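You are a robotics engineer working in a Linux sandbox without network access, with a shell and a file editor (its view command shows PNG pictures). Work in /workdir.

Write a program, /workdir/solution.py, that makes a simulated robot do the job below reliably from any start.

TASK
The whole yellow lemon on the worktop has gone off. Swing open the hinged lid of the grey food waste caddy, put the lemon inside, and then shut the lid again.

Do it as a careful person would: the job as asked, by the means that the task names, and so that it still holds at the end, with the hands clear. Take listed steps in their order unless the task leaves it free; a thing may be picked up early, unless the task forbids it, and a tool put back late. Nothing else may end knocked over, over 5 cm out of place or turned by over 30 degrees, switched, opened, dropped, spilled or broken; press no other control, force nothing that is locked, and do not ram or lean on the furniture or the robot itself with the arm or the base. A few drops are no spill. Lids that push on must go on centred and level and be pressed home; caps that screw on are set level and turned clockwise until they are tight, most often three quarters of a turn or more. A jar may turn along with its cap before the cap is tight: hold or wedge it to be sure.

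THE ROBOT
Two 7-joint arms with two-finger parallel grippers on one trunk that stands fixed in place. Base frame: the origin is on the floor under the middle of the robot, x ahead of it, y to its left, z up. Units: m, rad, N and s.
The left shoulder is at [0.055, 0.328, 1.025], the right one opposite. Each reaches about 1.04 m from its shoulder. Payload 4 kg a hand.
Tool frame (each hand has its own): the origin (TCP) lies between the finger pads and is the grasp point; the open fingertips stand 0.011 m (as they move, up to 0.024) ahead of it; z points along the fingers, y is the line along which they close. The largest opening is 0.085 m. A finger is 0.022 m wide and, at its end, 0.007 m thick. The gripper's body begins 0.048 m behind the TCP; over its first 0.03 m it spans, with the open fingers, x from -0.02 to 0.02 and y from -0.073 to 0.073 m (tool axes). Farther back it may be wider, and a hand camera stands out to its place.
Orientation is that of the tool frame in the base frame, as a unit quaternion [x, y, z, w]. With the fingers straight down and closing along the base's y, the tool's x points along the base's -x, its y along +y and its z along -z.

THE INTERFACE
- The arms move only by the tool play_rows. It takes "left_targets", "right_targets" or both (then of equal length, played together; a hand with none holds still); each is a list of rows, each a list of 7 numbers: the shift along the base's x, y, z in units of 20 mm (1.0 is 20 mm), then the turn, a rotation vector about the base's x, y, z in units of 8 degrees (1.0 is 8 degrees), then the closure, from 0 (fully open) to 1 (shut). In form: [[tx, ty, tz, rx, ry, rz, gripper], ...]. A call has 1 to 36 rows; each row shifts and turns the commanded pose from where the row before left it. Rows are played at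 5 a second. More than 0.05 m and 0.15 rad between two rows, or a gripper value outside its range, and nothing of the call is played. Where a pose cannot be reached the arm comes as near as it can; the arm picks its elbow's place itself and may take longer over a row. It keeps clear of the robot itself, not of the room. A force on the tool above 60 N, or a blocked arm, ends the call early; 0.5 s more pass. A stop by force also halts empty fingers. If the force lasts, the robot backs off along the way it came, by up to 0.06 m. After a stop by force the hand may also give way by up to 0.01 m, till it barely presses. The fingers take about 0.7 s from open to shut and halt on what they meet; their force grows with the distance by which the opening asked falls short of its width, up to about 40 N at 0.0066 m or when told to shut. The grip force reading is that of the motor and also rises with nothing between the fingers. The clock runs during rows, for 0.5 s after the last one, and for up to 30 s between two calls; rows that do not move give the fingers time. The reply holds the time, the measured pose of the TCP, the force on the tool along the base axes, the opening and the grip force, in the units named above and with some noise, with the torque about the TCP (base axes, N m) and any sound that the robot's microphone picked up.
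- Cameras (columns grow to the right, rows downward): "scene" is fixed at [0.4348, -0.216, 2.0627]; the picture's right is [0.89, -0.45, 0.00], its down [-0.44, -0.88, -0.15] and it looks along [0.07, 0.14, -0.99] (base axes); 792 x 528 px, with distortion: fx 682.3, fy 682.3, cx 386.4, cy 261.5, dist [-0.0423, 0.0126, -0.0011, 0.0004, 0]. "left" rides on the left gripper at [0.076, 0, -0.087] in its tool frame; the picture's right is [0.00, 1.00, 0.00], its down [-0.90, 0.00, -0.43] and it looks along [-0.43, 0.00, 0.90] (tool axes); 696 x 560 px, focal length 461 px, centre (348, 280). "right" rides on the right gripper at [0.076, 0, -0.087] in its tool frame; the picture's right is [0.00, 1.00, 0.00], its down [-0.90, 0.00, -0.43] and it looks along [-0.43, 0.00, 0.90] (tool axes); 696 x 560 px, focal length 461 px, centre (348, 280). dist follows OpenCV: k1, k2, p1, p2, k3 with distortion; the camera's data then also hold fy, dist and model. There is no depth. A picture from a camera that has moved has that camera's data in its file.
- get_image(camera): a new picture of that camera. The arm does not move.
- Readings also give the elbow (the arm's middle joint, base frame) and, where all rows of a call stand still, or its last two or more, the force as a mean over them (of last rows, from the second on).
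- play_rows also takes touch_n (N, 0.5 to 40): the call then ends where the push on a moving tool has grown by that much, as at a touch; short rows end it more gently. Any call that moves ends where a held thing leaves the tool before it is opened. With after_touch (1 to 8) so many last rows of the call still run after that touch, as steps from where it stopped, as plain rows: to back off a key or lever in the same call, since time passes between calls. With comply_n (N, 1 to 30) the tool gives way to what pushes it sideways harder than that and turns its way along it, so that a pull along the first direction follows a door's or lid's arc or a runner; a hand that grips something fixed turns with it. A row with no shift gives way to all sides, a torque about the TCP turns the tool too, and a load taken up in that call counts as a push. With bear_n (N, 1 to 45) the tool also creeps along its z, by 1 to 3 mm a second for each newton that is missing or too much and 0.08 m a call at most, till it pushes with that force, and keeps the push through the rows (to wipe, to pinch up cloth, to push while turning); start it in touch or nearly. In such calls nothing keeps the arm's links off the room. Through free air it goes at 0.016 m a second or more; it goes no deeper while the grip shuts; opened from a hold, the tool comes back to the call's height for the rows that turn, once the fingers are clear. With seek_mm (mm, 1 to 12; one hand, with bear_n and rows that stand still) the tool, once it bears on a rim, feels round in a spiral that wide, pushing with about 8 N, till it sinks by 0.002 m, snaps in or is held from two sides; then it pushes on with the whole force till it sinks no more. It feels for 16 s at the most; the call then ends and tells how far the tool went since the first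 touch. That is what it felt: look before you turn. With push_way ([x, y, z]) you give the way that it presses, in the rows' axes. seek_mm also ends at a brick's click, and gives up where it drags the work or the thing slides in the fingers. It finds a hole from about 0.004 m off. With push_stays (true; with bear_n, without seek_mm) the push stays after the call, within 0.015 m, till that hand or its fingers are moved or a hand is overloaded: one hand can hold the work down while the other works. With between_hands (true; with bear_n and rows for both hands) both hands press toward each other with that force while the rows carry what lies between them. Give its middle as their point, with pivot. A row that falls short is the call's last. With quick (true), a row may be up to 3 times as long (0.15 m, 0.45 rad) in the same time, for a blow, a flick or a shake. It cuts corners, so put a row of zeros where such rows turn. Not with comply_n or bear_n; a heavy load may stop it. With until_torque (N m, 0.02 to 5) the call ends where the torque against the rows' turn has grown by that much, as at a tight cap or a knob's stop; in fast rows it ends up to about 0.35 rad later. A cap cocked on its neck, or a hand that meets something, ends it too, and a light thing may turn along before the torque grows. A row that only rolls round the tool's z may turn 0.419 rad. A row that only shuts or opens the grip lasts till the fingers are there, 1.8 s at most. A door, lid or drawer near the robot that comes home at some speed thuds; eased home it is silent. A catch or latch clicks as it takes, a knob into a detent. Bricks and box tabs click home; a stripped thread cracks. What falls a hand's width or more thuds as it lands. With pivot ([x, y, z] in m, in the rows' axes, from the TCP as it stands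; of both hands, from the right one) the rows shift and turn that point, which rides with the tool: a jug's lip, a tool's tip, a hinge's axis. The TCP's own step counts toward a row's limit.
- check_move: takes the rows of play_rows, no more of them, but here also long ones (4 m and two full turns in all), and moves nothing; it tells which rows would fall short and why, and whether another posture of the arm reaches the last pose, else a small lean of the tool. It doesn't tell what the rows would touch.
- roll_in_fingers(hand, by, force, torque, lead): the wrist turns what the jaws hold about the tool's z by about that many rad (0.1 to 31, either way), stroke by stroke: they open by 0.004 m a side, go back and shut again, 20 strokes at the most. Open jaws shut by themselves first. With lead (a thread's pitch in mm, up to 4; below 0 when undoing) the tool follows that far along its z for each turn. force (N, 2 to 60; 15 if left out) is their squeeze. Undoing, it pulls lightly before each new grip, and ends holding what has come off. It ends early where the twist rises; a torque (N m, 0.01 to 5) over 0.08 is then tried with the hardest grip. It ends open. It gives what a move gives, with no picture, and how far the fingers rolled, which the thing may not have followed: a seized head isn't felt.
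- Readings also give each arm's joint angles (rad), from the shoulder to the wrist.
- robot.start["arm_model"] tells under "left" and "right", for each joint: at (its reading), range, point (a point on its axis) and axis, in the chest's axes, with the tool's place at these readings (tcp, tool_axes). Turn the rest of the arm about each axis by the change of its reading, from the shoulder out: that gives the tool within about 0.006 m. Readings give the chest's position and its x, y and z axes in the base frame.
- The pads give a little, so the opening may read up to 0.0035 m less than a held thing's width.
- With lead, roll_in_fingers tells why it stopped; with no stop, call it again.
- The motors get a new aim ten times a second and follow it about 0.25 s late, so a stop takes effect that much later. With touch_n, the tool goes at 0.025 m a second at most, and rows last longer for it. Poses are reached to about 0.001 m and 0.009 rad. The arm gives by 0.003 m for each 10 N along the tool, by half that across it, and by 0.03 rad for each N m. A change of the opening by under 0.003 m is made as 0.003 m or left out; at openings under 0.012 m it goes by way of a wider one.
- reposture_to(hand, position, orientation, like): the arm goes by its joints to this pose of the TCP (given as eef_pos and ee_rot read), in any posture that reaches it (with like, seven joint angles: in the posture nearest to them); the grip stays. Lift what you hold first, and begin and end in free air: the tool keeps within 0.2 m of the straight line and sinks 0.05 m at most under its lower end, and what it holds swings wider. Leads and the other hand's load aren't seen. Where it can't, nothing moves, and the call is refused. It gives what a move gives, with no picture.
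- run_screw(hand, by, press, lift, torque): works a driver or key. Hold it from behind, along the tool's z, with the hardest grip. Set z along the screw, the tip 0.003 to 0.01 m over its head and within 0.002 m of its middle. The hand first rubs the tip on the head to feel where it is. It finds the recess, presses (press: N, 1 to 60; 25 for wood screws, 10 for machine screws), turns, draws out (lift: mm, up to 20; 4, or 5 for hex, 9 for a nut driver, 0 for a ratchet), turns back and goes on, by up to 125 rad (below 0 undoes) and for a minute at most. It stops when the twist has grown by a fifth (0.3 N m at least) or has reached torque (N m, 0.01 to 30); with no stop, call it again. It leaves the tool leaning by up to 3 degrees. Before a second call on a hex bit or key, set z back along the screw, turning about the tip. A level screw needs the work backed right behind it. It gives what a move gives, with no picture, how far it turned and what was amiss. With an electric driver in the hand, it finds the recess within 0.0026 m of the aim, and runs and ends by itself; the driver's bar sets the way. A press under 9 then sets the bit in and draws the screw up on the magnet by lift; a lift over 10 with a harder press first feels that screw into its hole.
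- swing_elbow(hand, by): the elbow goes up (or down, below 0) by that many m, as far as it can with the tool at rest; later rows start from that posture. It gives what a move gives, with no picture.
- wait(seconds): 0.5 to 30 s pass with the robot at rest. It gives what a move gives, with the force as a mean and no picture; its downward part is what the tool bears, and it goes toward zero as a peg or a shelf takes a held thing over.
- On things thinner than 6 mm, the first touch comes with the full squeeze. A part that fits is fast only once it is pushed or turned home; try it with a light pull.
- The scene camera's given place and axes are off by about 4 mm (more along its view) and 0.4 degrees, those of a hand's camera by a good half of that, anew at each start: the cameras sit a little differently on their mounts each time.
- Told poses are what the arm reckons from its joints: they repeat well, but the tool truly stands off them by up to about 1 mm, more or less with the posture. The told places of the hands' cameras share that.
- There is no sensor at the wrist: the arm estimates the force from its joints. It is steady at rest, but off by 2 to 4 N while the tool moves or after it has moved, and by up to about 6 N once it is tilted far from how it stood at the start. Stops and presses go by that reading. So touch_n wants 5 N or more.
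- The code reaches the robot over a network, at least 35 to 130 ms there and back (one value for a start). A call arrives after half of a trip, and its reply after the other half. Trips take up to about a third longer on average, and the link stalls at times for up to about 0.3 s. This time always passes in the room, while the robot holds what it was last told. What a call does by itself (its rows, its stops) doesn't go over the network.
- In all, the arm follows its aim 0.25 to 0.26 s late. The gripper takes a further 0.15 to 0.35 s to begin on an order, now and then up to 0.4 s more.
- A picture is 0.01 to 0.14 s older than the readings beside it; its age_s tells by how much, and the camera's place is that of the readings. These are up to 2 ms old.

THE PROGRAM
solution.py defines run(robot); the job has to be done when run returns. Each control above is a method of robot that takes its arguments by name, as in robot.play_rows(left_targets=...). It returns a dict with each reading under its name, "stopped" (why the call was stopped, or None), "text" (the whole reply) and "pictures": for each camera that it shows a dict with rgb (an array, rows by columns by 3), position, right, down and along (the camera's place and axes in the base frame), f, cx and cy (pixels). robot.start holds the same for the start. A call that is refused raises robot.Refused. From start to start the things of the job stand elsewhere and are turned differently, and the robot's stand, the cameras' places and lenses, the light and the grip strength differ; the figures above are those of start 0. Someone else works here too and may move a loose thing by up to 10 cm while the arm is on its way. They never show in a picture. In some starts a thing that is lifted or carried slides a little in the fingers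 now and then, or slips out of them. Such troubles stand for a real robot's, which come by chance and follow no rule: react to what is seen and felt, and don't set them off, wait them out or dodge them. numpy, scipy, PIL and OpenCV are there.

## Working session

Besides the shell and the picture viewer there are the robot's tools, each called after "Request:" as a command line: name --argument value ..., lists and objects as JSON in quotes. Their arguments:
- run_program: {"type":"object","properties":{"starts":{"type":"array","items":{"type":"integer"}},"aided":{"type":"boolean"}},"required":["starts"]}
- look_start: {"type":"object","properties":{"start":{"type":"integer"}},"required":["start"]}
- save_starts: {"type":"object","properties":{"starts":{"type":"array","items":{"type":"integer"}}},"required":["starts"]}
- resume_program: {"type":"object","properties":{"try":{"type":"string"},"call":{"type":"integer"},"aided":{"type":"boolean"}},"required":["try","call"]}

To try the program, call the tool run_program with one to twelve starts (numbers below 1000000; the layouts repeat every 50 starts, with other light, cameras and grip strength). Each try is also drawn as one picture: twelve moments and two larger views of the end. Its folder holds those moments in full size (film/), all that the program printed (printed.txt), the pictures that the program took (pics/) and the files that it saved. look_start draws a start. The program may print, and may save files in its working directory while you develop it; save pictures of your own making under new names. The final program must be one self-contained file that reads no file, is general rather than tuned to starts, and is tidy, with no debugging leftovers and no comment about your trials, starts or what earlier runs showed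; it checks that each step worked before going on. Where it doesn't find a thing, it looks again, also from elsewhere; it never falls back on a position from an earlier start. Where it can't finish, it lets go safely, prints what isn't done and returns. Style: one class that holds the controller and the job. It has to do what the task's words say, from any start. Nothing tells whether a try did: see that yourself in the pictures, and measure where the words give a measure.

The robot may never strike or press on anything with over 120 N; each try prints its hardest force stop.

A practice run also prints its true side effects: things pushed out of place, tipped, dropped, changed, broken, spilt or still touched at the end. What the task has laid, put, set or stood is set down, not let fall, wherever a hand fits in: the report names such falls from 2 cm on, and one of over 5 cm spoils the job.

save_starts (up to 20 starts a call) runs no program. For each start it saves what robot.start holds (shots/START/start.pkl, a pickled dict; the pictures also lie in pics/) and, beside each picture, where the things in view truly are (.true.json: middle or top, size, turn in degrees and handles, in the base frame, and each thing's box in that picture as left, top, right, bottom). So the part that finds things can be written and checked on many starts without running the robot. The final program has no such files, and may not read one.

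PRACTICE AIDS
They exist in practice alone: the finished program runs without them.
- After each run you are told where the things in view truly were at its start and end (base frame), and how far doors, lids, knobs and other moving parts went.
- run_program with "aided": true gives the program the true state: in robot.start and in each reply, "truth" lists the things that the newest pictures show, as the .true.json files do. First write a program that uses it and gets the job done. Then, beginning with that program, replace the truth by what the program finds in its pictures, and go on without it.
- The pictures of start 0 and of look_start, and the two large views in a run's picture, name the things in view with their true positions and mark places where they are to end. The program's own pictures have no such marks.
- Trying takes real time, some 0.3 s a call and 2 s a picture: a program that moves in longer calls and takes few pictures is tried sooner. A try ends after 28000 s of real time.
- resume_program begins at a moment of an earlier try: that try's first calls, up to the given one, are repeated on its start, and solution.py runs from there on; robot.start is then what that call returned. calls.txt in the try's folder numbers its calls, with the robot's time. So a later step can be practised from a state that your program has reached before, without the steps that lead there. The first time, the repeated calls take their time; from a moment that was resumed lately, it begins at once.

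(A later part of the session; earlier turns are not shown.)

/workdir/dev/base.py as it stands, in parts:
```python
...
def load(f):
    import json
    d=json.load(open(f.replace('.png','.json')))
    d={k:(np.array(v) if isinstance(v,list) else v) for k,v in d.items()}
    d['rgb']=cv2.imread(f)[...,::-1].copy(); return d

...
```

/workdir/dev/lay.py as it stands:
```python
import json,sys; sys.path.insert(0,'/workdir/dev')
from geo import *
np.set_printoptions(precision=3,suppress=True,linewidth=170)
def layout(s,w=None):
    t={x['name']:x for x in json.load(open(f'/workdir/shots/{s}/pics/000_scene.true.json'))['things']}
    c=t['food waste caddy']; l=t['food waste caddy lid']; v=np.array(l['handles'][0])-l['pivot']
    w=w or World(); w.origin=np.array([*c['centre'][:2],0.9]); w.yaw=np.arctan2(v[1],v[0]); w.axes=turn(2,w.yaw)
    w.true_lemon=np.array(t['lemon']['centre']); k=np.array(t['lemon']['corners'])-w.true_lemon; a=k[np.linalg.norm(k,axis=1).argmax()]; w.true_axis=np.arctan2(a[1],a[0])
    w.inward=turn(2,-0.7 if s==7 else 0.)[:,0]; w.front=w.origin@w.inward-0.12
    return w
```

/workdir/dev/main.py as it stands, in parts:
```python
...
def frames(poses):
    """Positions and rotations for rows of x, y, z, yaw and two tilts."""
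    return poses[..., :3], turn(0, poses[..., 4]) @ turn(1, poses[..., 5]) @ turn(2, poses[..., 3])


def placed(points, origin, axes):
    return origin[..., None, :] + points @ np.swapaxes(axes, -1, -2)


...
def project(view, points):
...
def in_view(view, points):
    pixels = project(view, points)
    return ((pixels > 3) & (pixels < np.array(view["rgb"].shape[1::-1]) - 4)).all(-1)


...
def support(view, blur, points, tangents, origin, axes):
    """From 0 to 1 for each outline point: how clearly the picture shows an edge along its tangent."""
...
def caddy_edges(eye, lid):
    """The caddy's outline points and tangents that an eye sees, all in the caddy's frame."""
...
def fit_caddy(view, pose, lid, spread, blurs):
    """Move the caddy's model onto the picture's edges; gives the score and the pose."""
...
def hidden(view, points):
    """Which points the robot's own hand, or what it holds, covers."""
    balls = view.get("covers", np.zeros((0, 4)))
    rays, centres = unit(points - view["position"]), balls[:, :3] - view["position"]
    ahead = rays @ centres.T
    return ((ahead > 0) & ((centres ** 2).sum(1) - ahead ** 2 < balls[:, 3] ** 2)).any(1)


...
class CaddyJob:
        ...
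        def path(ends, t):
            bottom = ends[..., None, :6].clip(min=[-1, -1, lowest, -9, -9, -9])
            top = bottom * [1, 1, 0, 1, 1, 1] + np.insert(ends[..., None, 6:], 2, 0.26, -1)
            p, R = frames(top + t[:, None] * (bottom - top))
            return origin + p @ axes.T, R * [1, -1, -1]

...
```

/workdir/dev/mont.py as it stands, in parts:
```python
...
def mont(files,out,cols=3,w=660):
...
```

```bash
cd /workdir && sed -n 900,1400p dev/main.py; cat dev/log.py; cat dev/p3.py; ls runs
```

```text
import pickle, time as _time
np.set_printoptions(precision=3, suppress=True, linewidth=200)
class Logged(CaddyJob):
    truth = {}
    views = []
    def t(s): return '%5.1f' % s.state['time_s']
    def true_caddy(s):
        c, l = s.truth.get('food waste caddy'), s.truth.get('food waste caddy lid')
        return None if not (c and l) else (np.array(c['centre']), np.radians(c['yaw'] - 90), l['now'], np.array(l['handles'][0]))
    def err(s):
        t = s.true_caddy()
        if t is None or s.caddy is None: return ''
        o, A = frames(s.caddy); L = A @ turn(1, -s.lid)
        return 'true %s lid %.0f xy err %s tab err(u,s,n) %s' % (t[0][:2], t[2], np.round((o - t[0])[:2] * 1000), np.round((o + A @ HINGE + L @ [.196, 0, .004] - t[3]) @ L * 1000, 1))
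    def look(s, camera):
        v = super().look(camera)
        for t in s.state.get('truth') or []: s.truth[t['name']] = t
        s.views.append(dict(view=dict(v), camera=camera, caddy=s.caddy, lid=s.lid, truth=dict(s.truth), why=__import__('inspect').stack()[1].function, t=s.state['time_s']))
        s.last = v
        return v
    def note(s, hand, reply):
        aim = s.aim[hand]; ok = super().note(hand, reply)
        if not ok: print(s.t(), '  !!', hand, reply['stopped'], [k for k in reply if 'reach' in k], (s.pose(hand)[0] - aim[0]) * 1000, '%.3f' % Rotation.from_matrix(s.pose(hand)[1] @ aim[1].T).magnitude(), s.state[hand + '_joint angles'])
        for l in reply['text'].split('\n'):
            if 'sound' in l or 'thud' in l or 'heard' in l: print(s.t(), '  ##', l)
        return ok
    def survey(s, hand):
        r = super().survey(hand)
        print(s.t(), 'survey %.4f score %.2f' % (r, fit_caddy(s.last, s.caddy, s.lid, 0.0001, (1.2,))[0]), s.err()); return r
    def find_caddy(s):
        super().find_caddy(); print(s.t(), 'find_caddy', s.caddy, '%.0f' % np.degrees(s.lid), s.err())
    def spot_lemon(s, camera):
        r = super().spot_lemon(camera); t = s.truth.get('lemon')
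        print(s.t(), 'lemon', camera, r and (r[0], round(float(r[1]), 2)), t and t['centre'], '' if r else yellow_blobs(s.last, .929)); return r
    def grip(s, hand, o):
        super().grip(hand, o)
        if o < .08: print(s.t(), 'grip', hand, '%.4f' % o, s.width(hand), s.state[hand + '_grasp_force'], s.state[hand + '_wrist_force'])
    def raise_elbow(s, hand):
        e = lambda: np.linalg.norm(elbow_at(hand, joints_for(hand, *s.aim[hand])) - s.state[hand + '_elbow']); a = e()
        super().raise_elbow(hand)
        print(s.t(), 'at', hand, s.pose(hand)[0], 'elbow off %.3f -> %.3f' % (a, e()), np.round(s.state[hand + '_joint angles'], 2))
    def swing_once(s, plan, goal, press):
        print(s.t(), 'SWING %.1f' % plan[0], plan[1], np.array(plan[2]), np.degrees(plan[3][::4])); r = super().swing_once(plan, goal, press); print(s.t(), 'swing', r); return r
    def pick_lemon(s, hand, lemon):
        r = super().pick_lemon(hand, lemon); print(s.t(), 'PICK', hand, r, s.width(hand)); return r
    def put_in(s, hand):
        r = super().put_in(hand); print(s.t(), 'PUT', hand, r, s.truth.get('lemon', {}).get('centre'), s.err()); return r
    def hand_over(s, hand):
        print(s.t(), 'HANDOVER'); super().hand_over(hand)
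    def set_down(s, hand, floor, o):
        a = s.pose(hand)[0]; super().set_down(hand, floor, o); print(s.t(), 'set_down', a, s.pose(hand)[0], 'tilt %.0f' % np.degrees(np.arccos(-s.pose(hand)[1][2, 2])))
def run(robot):
    j = Logged(robot); j.views = []; j.truth = {}
    try: j.run()
    finally:
        for v in j.views: v['view'].pop('gradients', None)
        pickle.dump(j.views, open('views.pkl', 'wb'))
        print('END', j.t(), 'cpu %.0f' % _time.process_time())
import sys,time,pickle; sys.path.insert(0,'/workdir/dev')
from lay import layout
from main import *
class Fake:
    Refused=KeyError
    def __init__(s,k): s.start=pickle.load(open(f'/workdir/shots/{k}/start.pkl','rb'))
def job(s):
    w=layout(s); j=CaddyJob(Fake(s)); j.caddy=np.r_[w.origin,w.yaw,0,0]
    j.inward,j.front=worktop_edge(j.robot.start['pictures']['scene'],w.origin); return j,w
if __name__=='__main__':
  for s in (map(int,sys.argv[1:]) if sys.argv[1:] else range(30)):
    j,w=job(s); t=time.time(); pl=j.plan_swings()[0]; t1=time.time()
    print(s,w.origin[:2],'%4.0f'%np.degrees(w.yaw),'swing %.1f'%pl[0],pl[1],np.array(pl[2]),np.degrees(pl[3][::6]),'%.1fs'%(t1-t),'lemon',w.true_lemon[:2])
    j.lid=OPEN
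    for h in SIDE:
        g=j.plan_grasp(h,w.true_lemon,w.true_axis); load=j.lemon_balls(g[2],w.true_axis); t=time.time(); v,p,R=j.plan_descent(h,load)
        sl=j.slack(h,p,R,np.vstack([hand_balls(.07),load]),OPEN,.012).min(0)
        print('    %5s grasp %6.1f tilt %2.0f | desc %6.1f h %.3f tilt %2.0f..%2.0f gap %.2f min %.2f@%d %.1fs'%(h,g[0],np.degrees(np.arccos(-g[2][2,2])),v,p[-1,2]-.9,*np.degrees(np.arccos(-R[[0,-1],2,2])),sl[0],sl[1:].min(),sl[1:].argmin()+1,time.time()-t))
002_start1
004_start2
005_start2
006_start1
007_start1
008_start2
009_start2
010_start2
011_start26
012_start2
013_start26
014_start0
```

```bash
cd /workdir && cat runs/014_start0/printed.txt | cut -c1-220; cat dev/lay.py; cat dev/mont.py; sed -n 1,200p dev/see.py | grep -n "def \|^D" 
```

```text
 20.4 find_caddy [ 0.572 -0.188  0.897  0.484 -0.001  0.002] 0 true [ 0.577 -0.186] lid -0 xy err [-5. -2.] tab err(u,s,n) [-6.3  0.2 -3.4]
 20.4 SWING 0.6 right [-0.009  0.     1.   ] [ 12.5 -10.  -40.  -70. ]
 29.9 at right [ 0.648 -0.147  1.198] elbow off 0.023 -> 0.023 [ 0.2   0.57 -0.22  0.65  0.11  1.61  0.14]
 29.9 survey 0.0065 score 0.53 true [ 0.577 -0.186] lid -0 xy err [ 0. -1.] tab err(u,s,n) [-0.8  0.7 -1.3]
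 31.9 survey 0.0026 score 0.46 true [ 0.577 -0.186] lid -0 xy err [-1. -2.] tab err(u,s,n) [-2.1 -0.9 -0.3]
 37.3 grip right 0.0640 0.0698 32.0 [2.1, -0.8, 0.2]
 52.6 swing True
 52.6 survey 0.0114 score 0.55 true [ 0.565 -0.192] lid 108 xy err [1. 0.] tab err(u,s,n) [-3.4  0.6 -0.7]
 58.2 at right [ 0.137 -0.677  1.178] elbow off 0.007 -> 0.007 [-0.8  -0.02  0.56  1.46  0.    1.56  0.  ]
 58.2 lemon scene (array([0.523, 0.044, 0.929]), -0.37) [0.528, 0.049, 0.928] 
 68.7 at left [0.523 0.044 1.042] elbow off 0.100 -> 0.052 [ 0.36  0.61 -0.39  1.06  0.22  1.5  -0.33]
 68.7 lemon left (array([0.53 , 0.048, 0.929]), 2.77) [0.528, 0.049, 0.928] 
 70.2 at left [0.53  0.048 0.992] elbow off 0.055 -> 0.055 [ 0.34  0.64 -0.38  1.17  0.23  1.37 -0.33]
 70.2 lemon left (array([0.531, 0.048, 0.929]), 2.76) [0.528, 0.049, 0.928] 
 76.7 grip left 0.0000 0.0497 38.1 [-1.1, 0.0, 2.4]
 78.5 PICK left True 0.0497
 82.6 at left [ 0.567 -0.122  1.156] elbow off 0.039 -> 0.039 [ 0.6   0.66 -0.35  0.68  0.26  1.42 -0.43]
 82.6 survey inf score 0.44 true [ 0.565 -0.192] lid 108 xy err [1. 0.] tab err(u,s,n) [-3.4  0.6 -0.7]
 93.4 at left [0.137 0.677 1.177] elbow off 0.006 -> 0.006 [-1.04 -0.01  0.31  1.46  0.    1.55  0.  ]
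 93.4 find_caddy [ 0.558 -0.195  0.897  0.485 -0.004  0.009] 108 true [ 0.565 -0.192] lid 108 xy err [-7. -3.] tab err(u,s,n) [-1.1 -1.2  5.1]
106.1 at left [ 0.514 -0.142  1.158] elbow off 0.040 -> 0.040 [ 0.7   0.65 -0.38  0.67  0.35  1.52 -0.54]
106.1 survey 0.0071 score 0.50 true [ 0.565 -0.192] lid 108 xy err [-0. -1.] tab err(u,s,n) [-1.8 -0.8  1.6]
115.9 grip left 0.0720 0.0716 0.0 [1.5, 0.2, 1.1]
115.9 set_down [ 0.585 -0.201  0.954] [ 0.584 -0.201  0.937] tilt 16
122.4 PUT left True [0.59, -0.205, 0.932] true [ 0.565 -0.192] lid 108 xy err [-0. -1.] tab err(u,s,n) [-1.8 -0.8  1.6]
122.4 SWING 0.5 right [-0.009  0.     1.   ] [ 10. -10. -40. -70.]
133.2 at left [0.138 0.677 1.179] elbow off 0.006 -> 0.006 [-1.04 -0.01  0.31  1.45  0.    1.56  0.01]
138.3 at right [ 0.364 -0.296  1.376] elbow off 0.020 -> 0.020 [-0.25 -0.26  0.07  1.19 -0.44  1.7   0.63]
138.3 survey 0.0025 score 0.59 true [ 0.565 -0.192] lid 108 xy err [1. 1.] tab err(u,s,n) [-3.3 -1.4 -0.5]
140.6 survey 0.0019 score 0.50 true [ 0.565 -0.192] lid 108 xy err [ 0. -0.] tab err(u,s,n) [-3.1  2.8 -2.9]
146.6 grip right 0.0640 0.0698 30.7 [1.5, -0.5, 3.5]
161.5 swing True
161.5 survey 0.0044 score 0.50 true [ 0.565 -0.19 ] lid -0 xy err [-3. -2.] tab err(u,s,n) [-2.9  3.  -2.8]
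Done: the lemon lies in the caddy and the lid is shut.
169.5 at right [ 0.138 -0.678  1.178] elbow off 0.005 -> 0.005 [-0.98 -0.01  0.38  1.45  0.    1.56  0.  ]
END 169.5 cpu 9
import json,sys; sys.path.insert(0,'/workdir/dev')
from geo import *
np.set_printoptions(precision=3,suppress=True,linewidth=170)
def layout(s,w=None):
    t={x['name']:x for x in json.load(open(f'/workdir/shots/{s}/pics/000_scene.true.json'))['things']}
    c=t['food waste caddy']; l=t['food waste caddy lid']; v=np.array(l['handles'][0])-l['pivot']
    w=w or World(); w.origin=np.array([*c['centre'][:2],0.9]); w.yaw=np.arctan2(v[1],v[0]); w.axes=turn(2,w.yaw)
    w.true_lemon=np.array(t['lemon']['centre']); k=np.array(t['lemon']['corners'])-w.true_lemon; a=k[np.linalg.norm(k,axis=1).argmax()]; w.true_axis=np.arctan2(a[1],a[0])
    w.inward=turn(2,-0.7 if s==7 else 0.)[:,0]; w.front=w.origin@w.inward-0.12
    return w
import cv2,numpy as np,sys
def mont(files,out,cols=3,w=660):
    ims=[]
    for f in files:
        im=cv2.imread(f) if isinstance(f,str) else f
        im=cv2.resize(im,(w,int(im.shape[0]*w/im.shape[1])),interpolation=cv2.INTER_AREA)
        if isinstance(f,str): cv2.putText(im,f[-40:],(5,15),0,0.45,(0,255,255),1)
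        ims.append(im)
    H=max(i.shape[0] for i in ims)
    ims=[np.pad(i,((0,H-i.shape[0]),(0,0),(0,0))) for i in ims]
    while len(ims)%cols: ims.append(np.zeros_like(ims[0]))
    cv2.imwrite(out,np.vstack([np.hstack(ims[i:i+cols]) for i in range(0,len(ims),cols)]))
if __name__=='__main__':
    mont(sys.argv[4:],sys.argv[1],int(sys.argv[2]),int(sys.argv[3]))
3:def project(view, points):
13:def sample(image, pixels):
17:def gradients(view, blur):
21:def support(view, slopes, points, tangents):
31:def ring(half_x, half_y, radius, height, count=56):
38:def polyline(corners, count):
45:def contour(points, tangents, radius, eye, side=None):
51:D = dict(lr=0.0055, lx=0.096, ly=0.109, lc=0.04, lu=0.097, tr=0.003, tu=0.198, ts=0.035, tn=0.004, hf=-0.128, hs=0.113, hh=0.151, hr=0.003, hc=0.012,
54:def caddy_edges(eye, lid, D=D):
77:def solid_gap(points, lid):
86:def frames(poses):
90:def in_view(view, points):
94:def fit_caddy(view, pose, lid, spread, blurs, D=D):
105:        def cost(poses):
116:def search_caddy(view):
137:def draw(view, info, k=1):
143:def sight(view, pixels):
150:def yellow(view):
154:def lemons(view, height, level=0.25):
173:def worktop_edge(view, origin):
```

```bash
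cd /workdir && cat > dev/v3.py <<'EOF'
import sys,pickle,time; sys.path.insert(0,'/workdir/dev')
from main import *
from mont import mont
np.set_printoptions(precision=3,suppress=True,linewidth=200)
def true_pose(e):
    c,l=e['truth']['food waste caddy'],e['truth']['food waste caddy lid']
    return np.r_[c['centre'][:2],.9,np.radians(c['yaw']-90),0,0]
def draw(view,pose,lid,k=1):
    im=cv2.cvtColor(view['rgb'],cv2.COLOR_RGB2BGR).copy(); im=cv2.resize(im,None,fx=k,fy=k)
    o,A=frames(pose); p,t=caddy_edges((view['position']-o)@A,lid); P=placed(p,o,A); keep=in_view(view,P); h=hidden(view,P)
    s=support(view,1.2,p,t,o,A)
    for u,hh,ss in zip(project(view,P)[keep],h[keep],s[keep]):
        cv2.circle(im,tuple(int(x) for x in (u+.5)*k),2,(255,0,0) if hh else (0,int(255*min(1,ss*1.5)),int(255*(1-min(1,ss*1.5)))),-1)
    return im
if __name__=='__main__':
    V=pickle.load(open(sys.argv[1]+'/views.pkl','rb')); ims=[]
    for e in V:
        if e['why']!='survey': continue
        tp=true_pose(e); sc,p=fit_caddy(e['view'],e['caddy'],e['lid'],0.008,(10,5,2.5,1.2))
        print(e['t'],e['camera'],'%.2f'%sc,(p-tp)*1000, e['truth']['food waste caddy lid'])
        ims.append(draw(e['view'],tp,e['lid']))
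    mont(ims,'/tmp/m.png',3,660)
EOF
python3 dev/v3.py runs/014_start0 | cut -c1-420
```

```text
29.9 right 0.52 [ 0.397 -0.938 -1.308  7.044 -3.125 -1.819] {'name': 'food waste caddy lid', 'centre': [0.578, -0.186, 1.095], 'handles': [[0.666, -0.139, 1.093]], 'moves': 'turns', 'axis': [0.47, -0.88, 0.0], 'pivot': [0.493, -0.231, 1.089], 'now': -0.0, 'shut_open': [0.0, 108.0]}
31.9 right 0.46 [ -1.028  -1.626  -0.195 -10.13   -4.378  -0.784] {'name': 'food waste caddy lid', 'centre': [0.578, -0.186, 1.095], 'handles': [[0.666, -0.139, 1.093]], 'moves': 'turns', 'axis': [0.47, -0.88, 0.0], 'pivot': [0.493, -0.231, 1.089], 'now': -0.0, 'shut_open': [0.0, 108.0]}
52.6 right 0.55 [ 0.616  0.448 -2.945 -3.502 -7.064  1.28 ] {'name': 'food waste caddy lid', 'centre': [0.449, -0.252, 1.179], 'handles': [[0.423, -0.265, 1.275]], 'moves': 'turns', 'axis': [0.46, -0.89, 0.0], 'pivot': [0.48, -0.236, 1.089], 'now': 108.0, 'shut_open': [0.0, 108.0]}
82.6 left 0.35 [ 1.45  -5.112 -6.556 -3.806 -7.423  5.143] {'name': 'food waste caddy lid', 'centre': [0.449, -0.252, 1.179], 'handles': [[0.423, -0.265, 1.275]], 'moves': 'turns', 'axis': [0.46, -0.89, 0.0], 'pivot': [0.48, -0.236, 1.089], 'now': 108.0, 'shut_open': [0.0, 108.0]}
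106.1 left 0.50 [-0.321 -0.659 -1.476 -3.477 -3.366 -0.917] {'name': 'food waste caddy lid', 'centre': [0.449, -0.252, 1.179], 'handles': [[0.423, -0.265, 1.275]], 'moves': 'turns', 'axis': [0.46, -0.89, 0.0], 'pivot': [0.48, -0.236, 1.089], 'now': 108.0, 'shut_open': [0.0, 108.0]}
138.3 right 0.59 [ 0.646  1.263 -2.576 -7.771  1.639  3.893] {'name': 'food waste caddy lid', 'centre': [0.449, -0.252, 1.179], 'handles': [[0.423, -0.265, 1.275]], 'moves': 'turns', 'axis': [0.46, -0.89, 0.0], 'pivot': [0.48, -0.236, 1.089], 'now': 108.0, 'shut_open': [0.0, 108.0]}
140.6 right 0.50 [  0.354  -0.336  -3.047 -15.526 -12.254   6.411] {'name': 'food waste caddy lid', 'centre': [0.449, -0.252, 1.179], 'handles': [[0.423, -0.265, 1.275]], 'moves': 'turns', 'axis': [0.46, -0.89, 0.0], 'pivot': [0.48, -0.236, 1.089], 'now': 108.0, 'shut_open': [0.0, 108.0]}
161.5 right 0.50 [-2.798 -1.924 -2.039 30.318 -5.463  5.94 ] {'name': 'food waste caddy lid', 'centre': [0.566, -0.189, 1.095], 'handles': [[0.655, -0.144, 1.093]], 'moves': 'turns', 'axis': [0.45, -0.89, 0.0], 'pivot': [0.481, -0.233, 1.089], 'now': -0.0, 'shut_open': [0.0, 108.0]}
```

View /tmp/m.png

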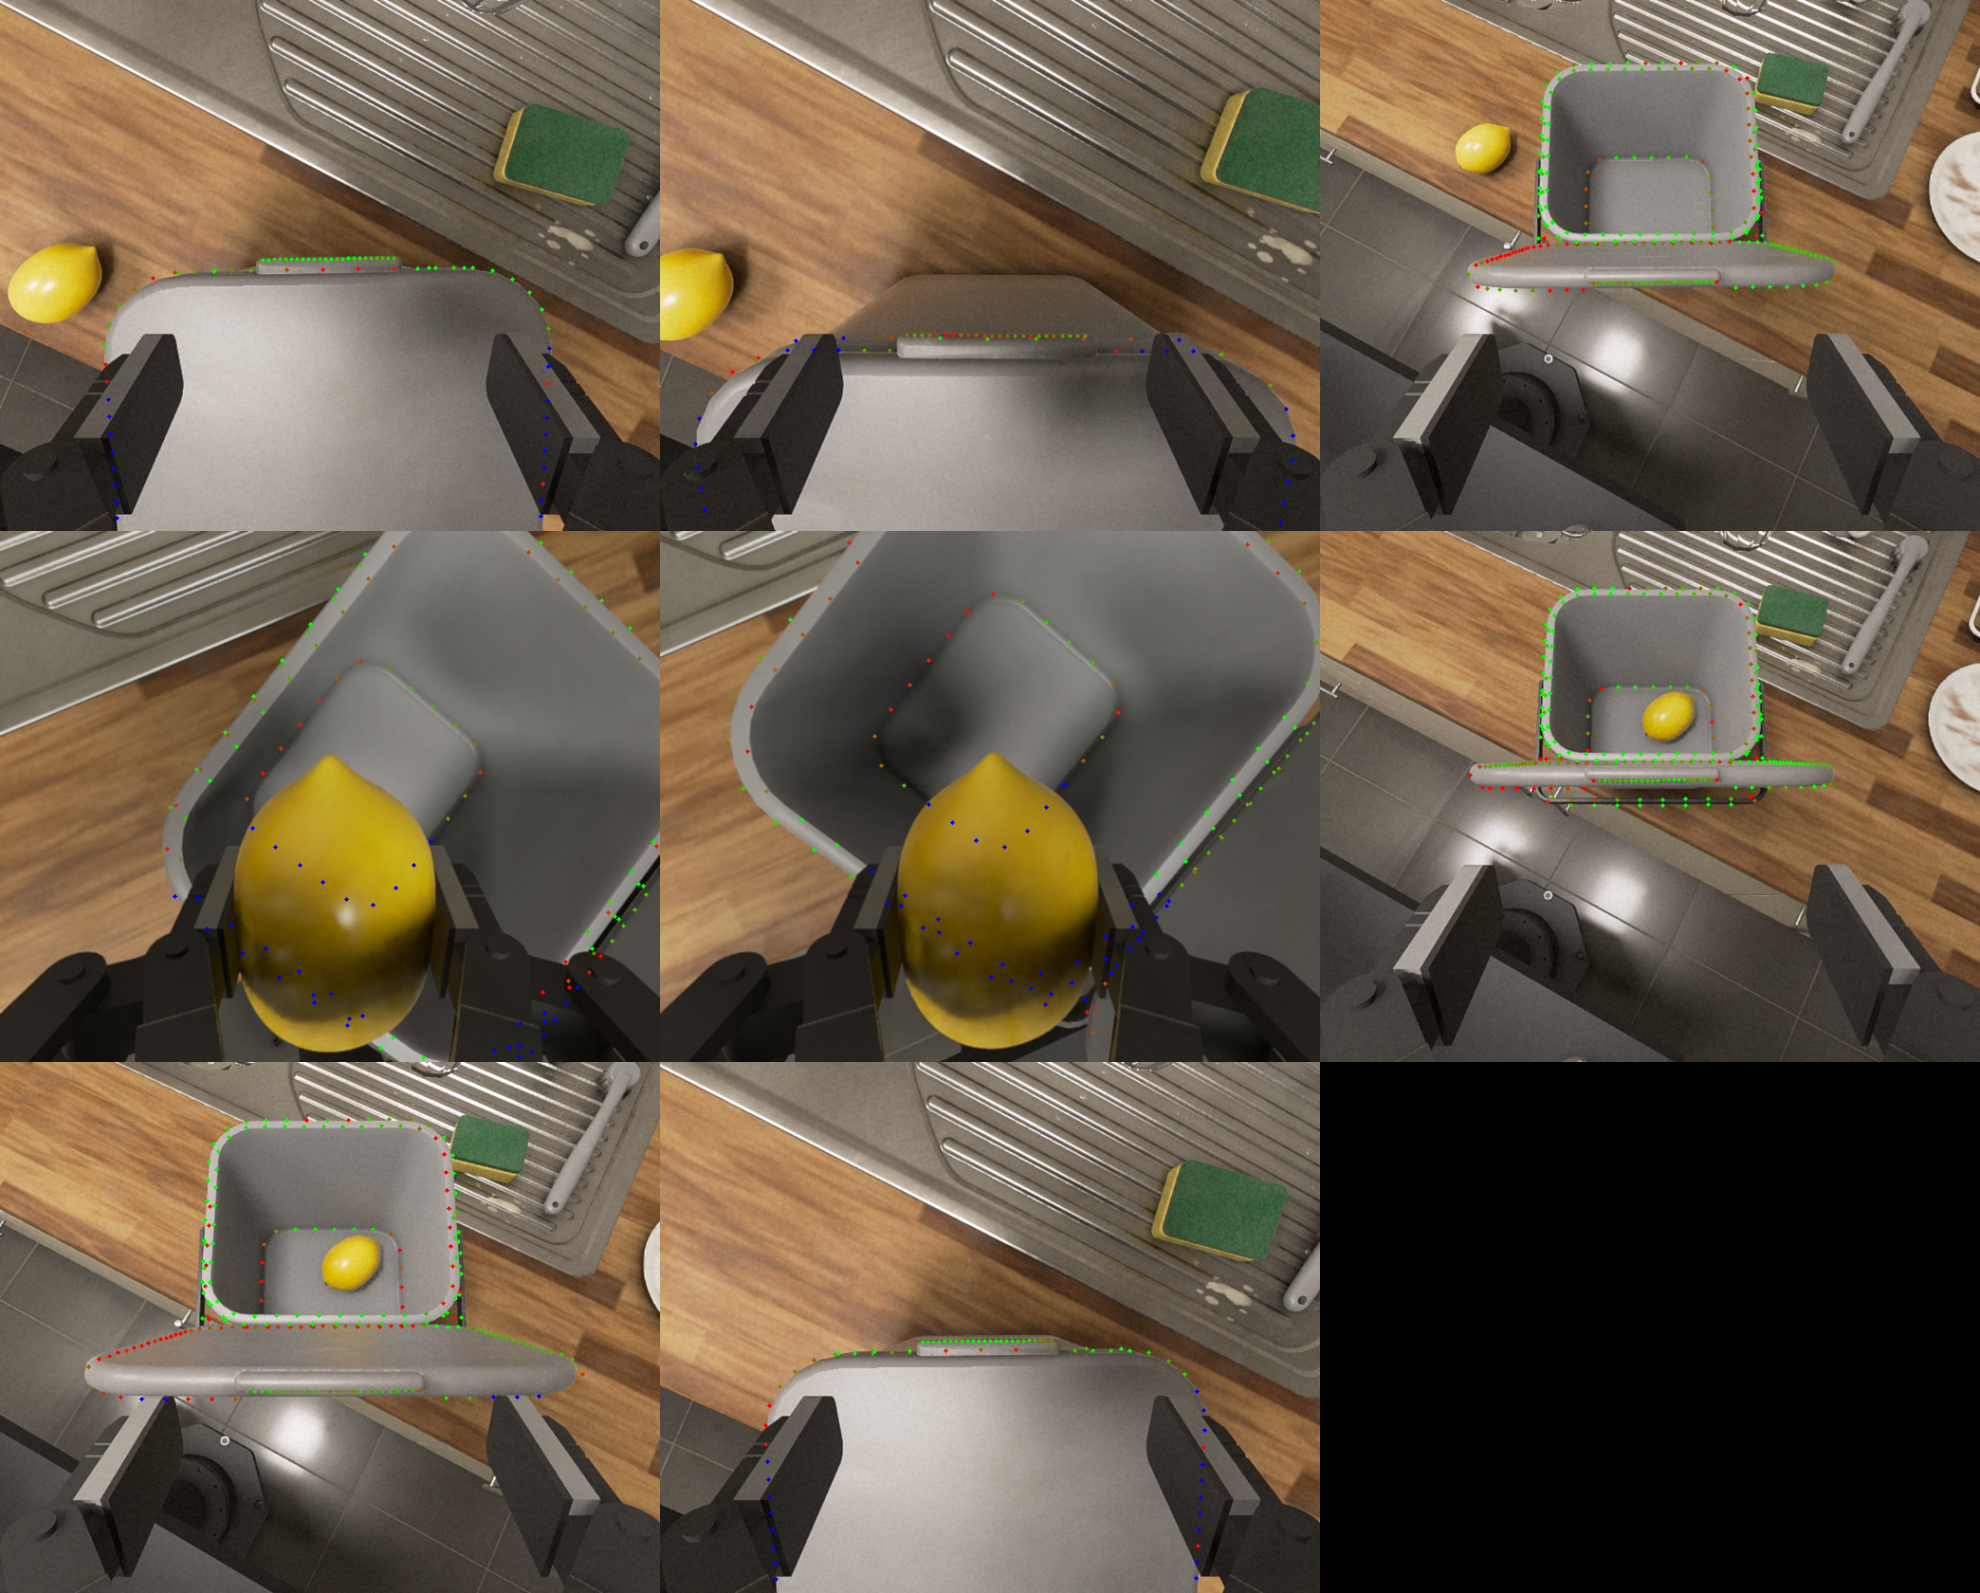

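```bash
cd /workdir && timeout 570 python3 dev/p3.py 2>&1 | cut -c1-150
```

```text
0 [ 0.577 -0.186]   28 swing 0.6 right [-0.009  0.     1.   ] [ 12.5 -25.  -70. ] 0.1s lemon [0.528 0.049]
     left grasp    0.0 tilt  0 | desc    0.1 h 0.054 tilt 26..17 gap 1.08 min 0.97@1 0.4s
    right grasp    0.0 tilt  0 | desc    1.0 h 0.054 tilt  2.. 2 gap 0.05 min 0.86@6 0.4s
1 [ 0.71 -0.32]  -83 swing 0.9 right [-0.009  0.244 -1.   ] [12.5 12.5  5. ] 0.1s lemon [0.617 0.178]
     left grasp    0.0 tilt  0 | desc    8.4 h 0.164 tilt 58..53 gap 0.44 min 0.37@1 0.5s
    right grasp    0.1 tilt 26 | desc    0.0 h 0.054 tilt  8.. 6 gap 1.00 min 0.99@1 0.4s
2 [0.649 0.058]  -93 swing 0.6 left [-0.009  0.244 -1.   ] [ 15.   -7.5 -37.5] 0.1s lemon [0.606 0.3  ]
     left grasp    0.0 tilt  2 | desc    0.0 h 0.054 tilt 10.. 8 gap 0.98 min 1.01@1 0.4s
    right grasp    0.7 tilt 39 | desc    0.1 h 0.054 tilt 18..12 gap 0.97 min 0.94@1 0.4s
3 [ 0.604 -0.206] -155 swing 0.9 right [ 0.009  0.    -1.   ] [ -45.  -105.  -162.5] 0.1s lemon [0.715 0.252]
     left grasp    0.0 tilt  5 | desc    0.2 h 0.054 tilt 34..24 gap 0.94 min 0.94@1 0.4s
    right grasp   22.9 tilt 42 | desc    0.0 h 0.054 tilt  6.. 2 gap 1.02 min 1.02@6 0.4s
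4 [ 0.663 -0.243] -135 swing 0.7 right [0.009 0.    1.   ] [ -90.  -142.5 -187.5] 0.1s lemon [0.725 0.184]
     left grasp    0.1 tilt 15 | desc    1.8 h 0.054 tilt 53..36 gap 0.42 min 0.15@1 0.4s
    right grasp    0.3 tilt 35 | desc    0.0 h 0.054 tilt  7.. 4 gap 1.02 min 1.01@6 0.4s
5 [ 0.583 -0.306]  -59 swing 0.5 right [-0.009  0.    -1.   ] [  7.5 -15.  -45. ] 0.1s lemon [0.538 0.221]
     left grasp    0.0 tilt  0 | desc    7.0 h 0.114 tilt 61..49 gap 0.02 min 0.14@1 0.4s
    right grasp    0.1 tilt 20 | desc    0.0 h 0.054 tilt  5.. 2 gap 1.07 min 1.00@6 0.4s
6 [ 0.607 -0.362]  143 swing 0.8 right [0.009 0.    1.   ] [ -77.5 -137.5 -182.5] 0.1s lemon [0.601 0.109]
     left grasp    0.0 tilt  0 | desc    6.2 h 0.126 tilt 59..46 gap 0.39 min 0.24@1 0.5s
    right grasp    0.1 tilt 18 | desc    0.0 h 0.054 tilt  4.. 2 gap 1.16 min 1.01@6 0.4s
7 [ 0.424 -0.527]   54 swing 1.0 right [-0.009 -0.244  1.   ] [  5. -25. -50.] 0.1s lemon [ 0.669 -0.226]
     left grasp    0.9 tilt 40 | desc    7.9 h 0.150 tilt 67..55 gap 0.33 min 0.32@1 0.4s
    right grasp    0.0 tilt  0 | desc    0.0 h 0.054 tilt  0.. 0 gap 1.09 min 1.18@6 0.4s
8 [ 0.679 -0.261] -160 swing 0.9 right [ 0.009  0.    -1.   ] [ -45. -105. -165.] 0.1s lemon [0.701 0.103]
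     left grasp    0.1 tilt 11 | desc    2.5 h 0.064 tilt 47..40 gap 0.32 min 0.15@1 0.5s
    right grasp    0.2 tilt 29 | desc    0.0 h 0.054 tilt 11.. 5 gap 1.00 min 1.00@1 0.4s
9 [ 0.673 -0.41 ]  -83 swing 0.5 right [-0.009  0.244  1.   ] [  7.5  -7.5 -22.5] 0.1s lemon [0.632 0.069]
     left grasp    0.0 tilt  0 | desc   10.3 h 0.186 tilt 70..63 gap 0.35 min 0.58@1 0.4s
    right grasp    0.1 tilt 16 | desc    0.0 h 0.054 tilt  7.. 4 gap 1.00 min 1.00@6 0.4s
10 [ 0.618 -0.091]  143 swing 0.6 right [0.009 0.    1.   ] [ -90.  -132.5 -177.5] 0.1s lemon [0.553 0.35 ]
     left grasp    0.0 tilt  0 | desc    0.1 h 0.054 tilt 24..14 gap 0.96 min 0.96@1 0.4s
    right grasp    0.7 tilt 39 | desc    0.0 h 0.054 tilt  5.. 8 gap 1.00 min 0.99@6 0.4s
11 [ 0.569 -0.12 ] -139 swing 0.9 right [ 0.009  0.    -1.   ] [ -45.  -105.  -162.5] 0.1s lemon [0.607 0.331]
     left grasp    0.0 tilt  0 | desc    0.0 h 0.054 tilt 16..11 gap 1.01 min 0.98@1 0.4s
    right grasp    0.6 tilt 39 | desc    0.0 h 0.054 tilt  5.. 5 gap 1.00 min 1.02@6 0.4s
12 [ 0.586 -0.249]  -62 swing 0.5 right [-0.009  0.122  1.   ] [  5.  -15.  -37.5] 0.1s lemon [0.492 0.137]
     left grasp    0.0 tilt  0 | desc    4.4 h 0.092 tilt 62..39 gap 0.02 min 0.54@1 0.4s
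    right grasp    0.0 tilt  0 | desc    0.0 h 0.054 tilt  1.. 1 gap 1.07 min 1.02@6 0.4s
13 [ 0.632 -0.196]   48 swing 0.7 right [-0.009  0.     1.   ] [ 20. -15. -60.] 0.1s lemon [0.651 0.268]
     left grasp    0.0 tilt  0 | desc    0.2 h 0.054 tilt 35..26 gap 0.94 min 0.94@1 0.4s
    right grasp    0.7 tilt 39 | desc    0.1 h 0.054 tilt 15..16 gap 0.91 min 0.92@6 0.4s
14 [ 0.557 -0.276]  -91 swing 1.2 right [0.009 0.    1.   ] [ -65. -115. -155.] 0.1s lemon [0.528 0.035]
     left grasp    0.0 tilt  0 | desc    0.6 h 0.054 tilt 40..32 gap 0.54 min 0.79@1 0.4s
    right grasp    0.0 tilt  1 | desc    0.0 h 0.054 tilt  0.. 0 gap 1.01 min 1.01@6 0.4s
15 [ 0.555 -0.264]  -68 swing 0.6 right [-0.009  0.244  1.   ] [  7.5 -22.5 -50. ] 0.1s lemon [0.503 0.32 ]
     left grasp    0.0 tilt  0 | desc    4.4 h 0.100 tilt 45..36 gap 0.11 min 0.56@1 0.4s
    right grasp    0.2 tilt 31 | desc    0.0 h 0.054 tilt  1.. 1 gap 1.03 min 1.15@6 0.4s
16 [ 0.654 -0.069]    9 swing 1.3 right [-0.009  0.122  1.   ] [ 27.5  -5.  -50. ] 0.1s lemon [0.683 0.112]
     left grasp    0.1 tilt 11 | desc    0.2 h 0.054 tilt 32..23 gap 0.93 min 0.98@1 0.4s
    right grasp    0.3 tilt 34 | desc    2.7 h 0.073 tilt 38..29 gap 0.00 min 0.78@1 0.4s
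17 [ 0.644 -0.15 ]  -12 swing 0.9 right [-0.009  0.122  1.   ] [ 20. -10. -50.] 0.1s lemon [0.619 0.309]
     left grasp    0.0 tilt  0 | desc    1.6 h 0.054 tilt 43..31 gap 0.10 min 0.60@1 0.4s
    right grasp    0.8 tilt 36 | desc    0.2 h 0.054 tilt 19..19 gap 0.72 min 1.02@1 0.4s
18 [ 0.609 -0.197]  -75 swing 0.9 right [-0.009  0.244  1.   ] [10.  -5.  -7.5] 0.1s lemon [0.714 0.091]
     left grasp    0.2 tilt 18 | desc    1.0 h 0.054 tilt 44..35 gap 0.33 min 0.67@1 0.4s
    right grasp    2.8 tilt 39 | desc    0.0 h 0.054 tilt  2.. 1 gap 1.08 min 0.98@6 0.4s
19 [ 0.58  -0.258]  -74 swing 0.7 right [-0.009  0.244 -1.   ] [  7.5 -15.  -30. ] 0.1s lemon [0.506 0.17 ]
     left grasp    0.0 tilt  0 | desc    2.2 h 0.059 tilt 41..40 gap 0.00 min 0.58@1 0.4s
    right grasp    0.0 tilt  6 | desc    0.0 h 0.054 tilt  2.. 1 gap 1.17 min 0.99@6 0.4s
20 [ 0.653 -0.122]  -49 swing 0.5 right [-0.009  0.244 -1.   ] [ 10.  -12.5 -42.5] 0.1s lemon [0.574 0.077]
     left grasp    0.0 tilt  9 | desc    3.9 h 0.091 tilt 52..38 gap 0.01 min 0.82@1 0.4s
    right grasp    0.1 tilt  8 | desc    0.0 h 0.054 tilt  7.. 3 gap 1.03 min 0.99@1 0.4s
21 [ 0.64  -0.154]  -42 swing 0.6 right [-0.009  0.122  1.   ] [ 15.  -12.5 -42.5] 0.1s lemon [0.689 0.331]
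     left grasp    0.0 tilt  0 | desc    5.3 h 0.109 tilt 48..45 gap 0.00 min 0.69@1 0.4s
    right grasp    1.1 tilt 45 | desc    0.0 h 0.054 tilt  6.. 3 gap 1.04 min 0.99@6 0.4s
22 [0.606 0.013]  162 swing 0.6 right [0.009 0.    1.   ] [ -90. -135. -180.] 0.1s lemon [0.537 0.389]
     left grasp    0.0 tilt  0 | desc    0.0 h 0.054 tilt 10.. 9 gap 0.95 min 0.97@1 0.4s
    right grasp    1.1 tilt 42 | desc    0.0 h 0.054 tilt 10.. 7 gap 0.97 min 1.02@1 0.4s
23 [ 0.71  -0.222] -155 swing 0.9 right [ 0.009  0.    -1.   ] [ -47.5 -107.5 -167.5] 0.1s lemon [0.737 0.393]
     left grasp    0.0 tilt  9 | desc    2.1 h 0.054 tilt 53..38 gap 0.42 min 0.05@1 0.4s
    right grasp    5.6 tilt 59 | desc    0.0 h 0.054 tilt 16..10 gap 0.99 min 1.04@1 0.4s
24 [ 0.662 -0.237] -129 swing 0.7 right [0.009 0.    1.   ] [ -90. -135. -180.] 0.1s lemon [0.666 0.405]
     left grasp    0.0 tilt  0 | desc    1.4 h 0.054 tilt 45..34 gap 0.54 min 0.20@1 0.4s
    right grasp   12.7 tilt 61 | desc    0.0 h 0.054 tilt  6.. 3 gap 1.03 min 0.99@6 0.4s
25 [ 0.561 -0.266]   24 swing 0.5 right [-0.009  0.     1.   ] [  7.5 -27.5 -75. ] 0.1s lemon [0.535 0.058]
     left grasp    0.0 tilt  0 | desc    0.3 h 0.054 tilt 34..29 gap 1.19 min 0.92@1 0.4s
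    right grasp    0.0 tilt  0 | desc    0.3 h 0.054 tilt 15..16 gap 0.54 min 0.94@7 0.4s
26 [ 0.691 -0.221]    4 swing 1.2 right [-0.009  0.     1.   ] [ 27.5 -15.  -60. ] 0.1s lemon [0.592 0.04 ]
     left grasp    0.0 tilt  0 | desc    1.9 h 0.054 tilt 55..37 gap 0.06 min 0.45@1 0.4s
    right grasp    0.0 tilt  2 | desc    3.9 h 0.099 tilt 13.. 4 gap 0.00 min 0.83@1 0.4s
27 [ 0.648 -0.356]   83 swing 0.7 right [-0.009 -0.244  1.   ] [10.  -5.  -7.5] 0.1s lemon [0.706 0.12 ]
     left grasp    0.0 tilt  8 | desc    7.1 h 0.144 tilt 60..49 gap 0.57 min 0.33@1 0.4s
    right grasp    1.2 tilt 39 | desc    0.0 h 0.054 tilt  6.. 3 gap 1.23 min 1.00@6 0.4s
28 [ 0.666 -0.286]   26 swing 0.9 right [-0.009  0.     1.   ] [ 22.5 -17.5 -62.5] 0.1s lemon [0.64  0.354]
     left grasp    0.0 tilt  0 | desc    3.5 h 0.068 tilt 51..41 gap 0.14 min 0.00@1 0.4s
    right grasp    1.5 tilt 45 | desc    0.9 h 0.054 tilt 33..29 gap 0.29 min 1.00@1 0.4s
29 [ 0.665 -0.31 ]  158 swing 0.9 right [0.009 0.    1.   ] [ -70.  -130.  -187.5] 0.1s lemon [0.582 0.191]
     left grasp    0.0 tilt  0 | desc    5.9 h 0.123 tilt 59..46 gap 0.41 min 0.32@1 0.4s
    right grasp    0.1 tilt 21 | desc    0.0 h 0.054 tilt  9.. 4 gap 1.02 min 1.00@1 0.4s
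```

```bash
cd /workdir && python3 dev/mont.py /tmp/m.png 4 495 $(for s in 1 2 3 7 8 14 16 18 19 23 26 28; do echo shots/$s/pics/000_scene.png; done)
```

```text
(no output)
```

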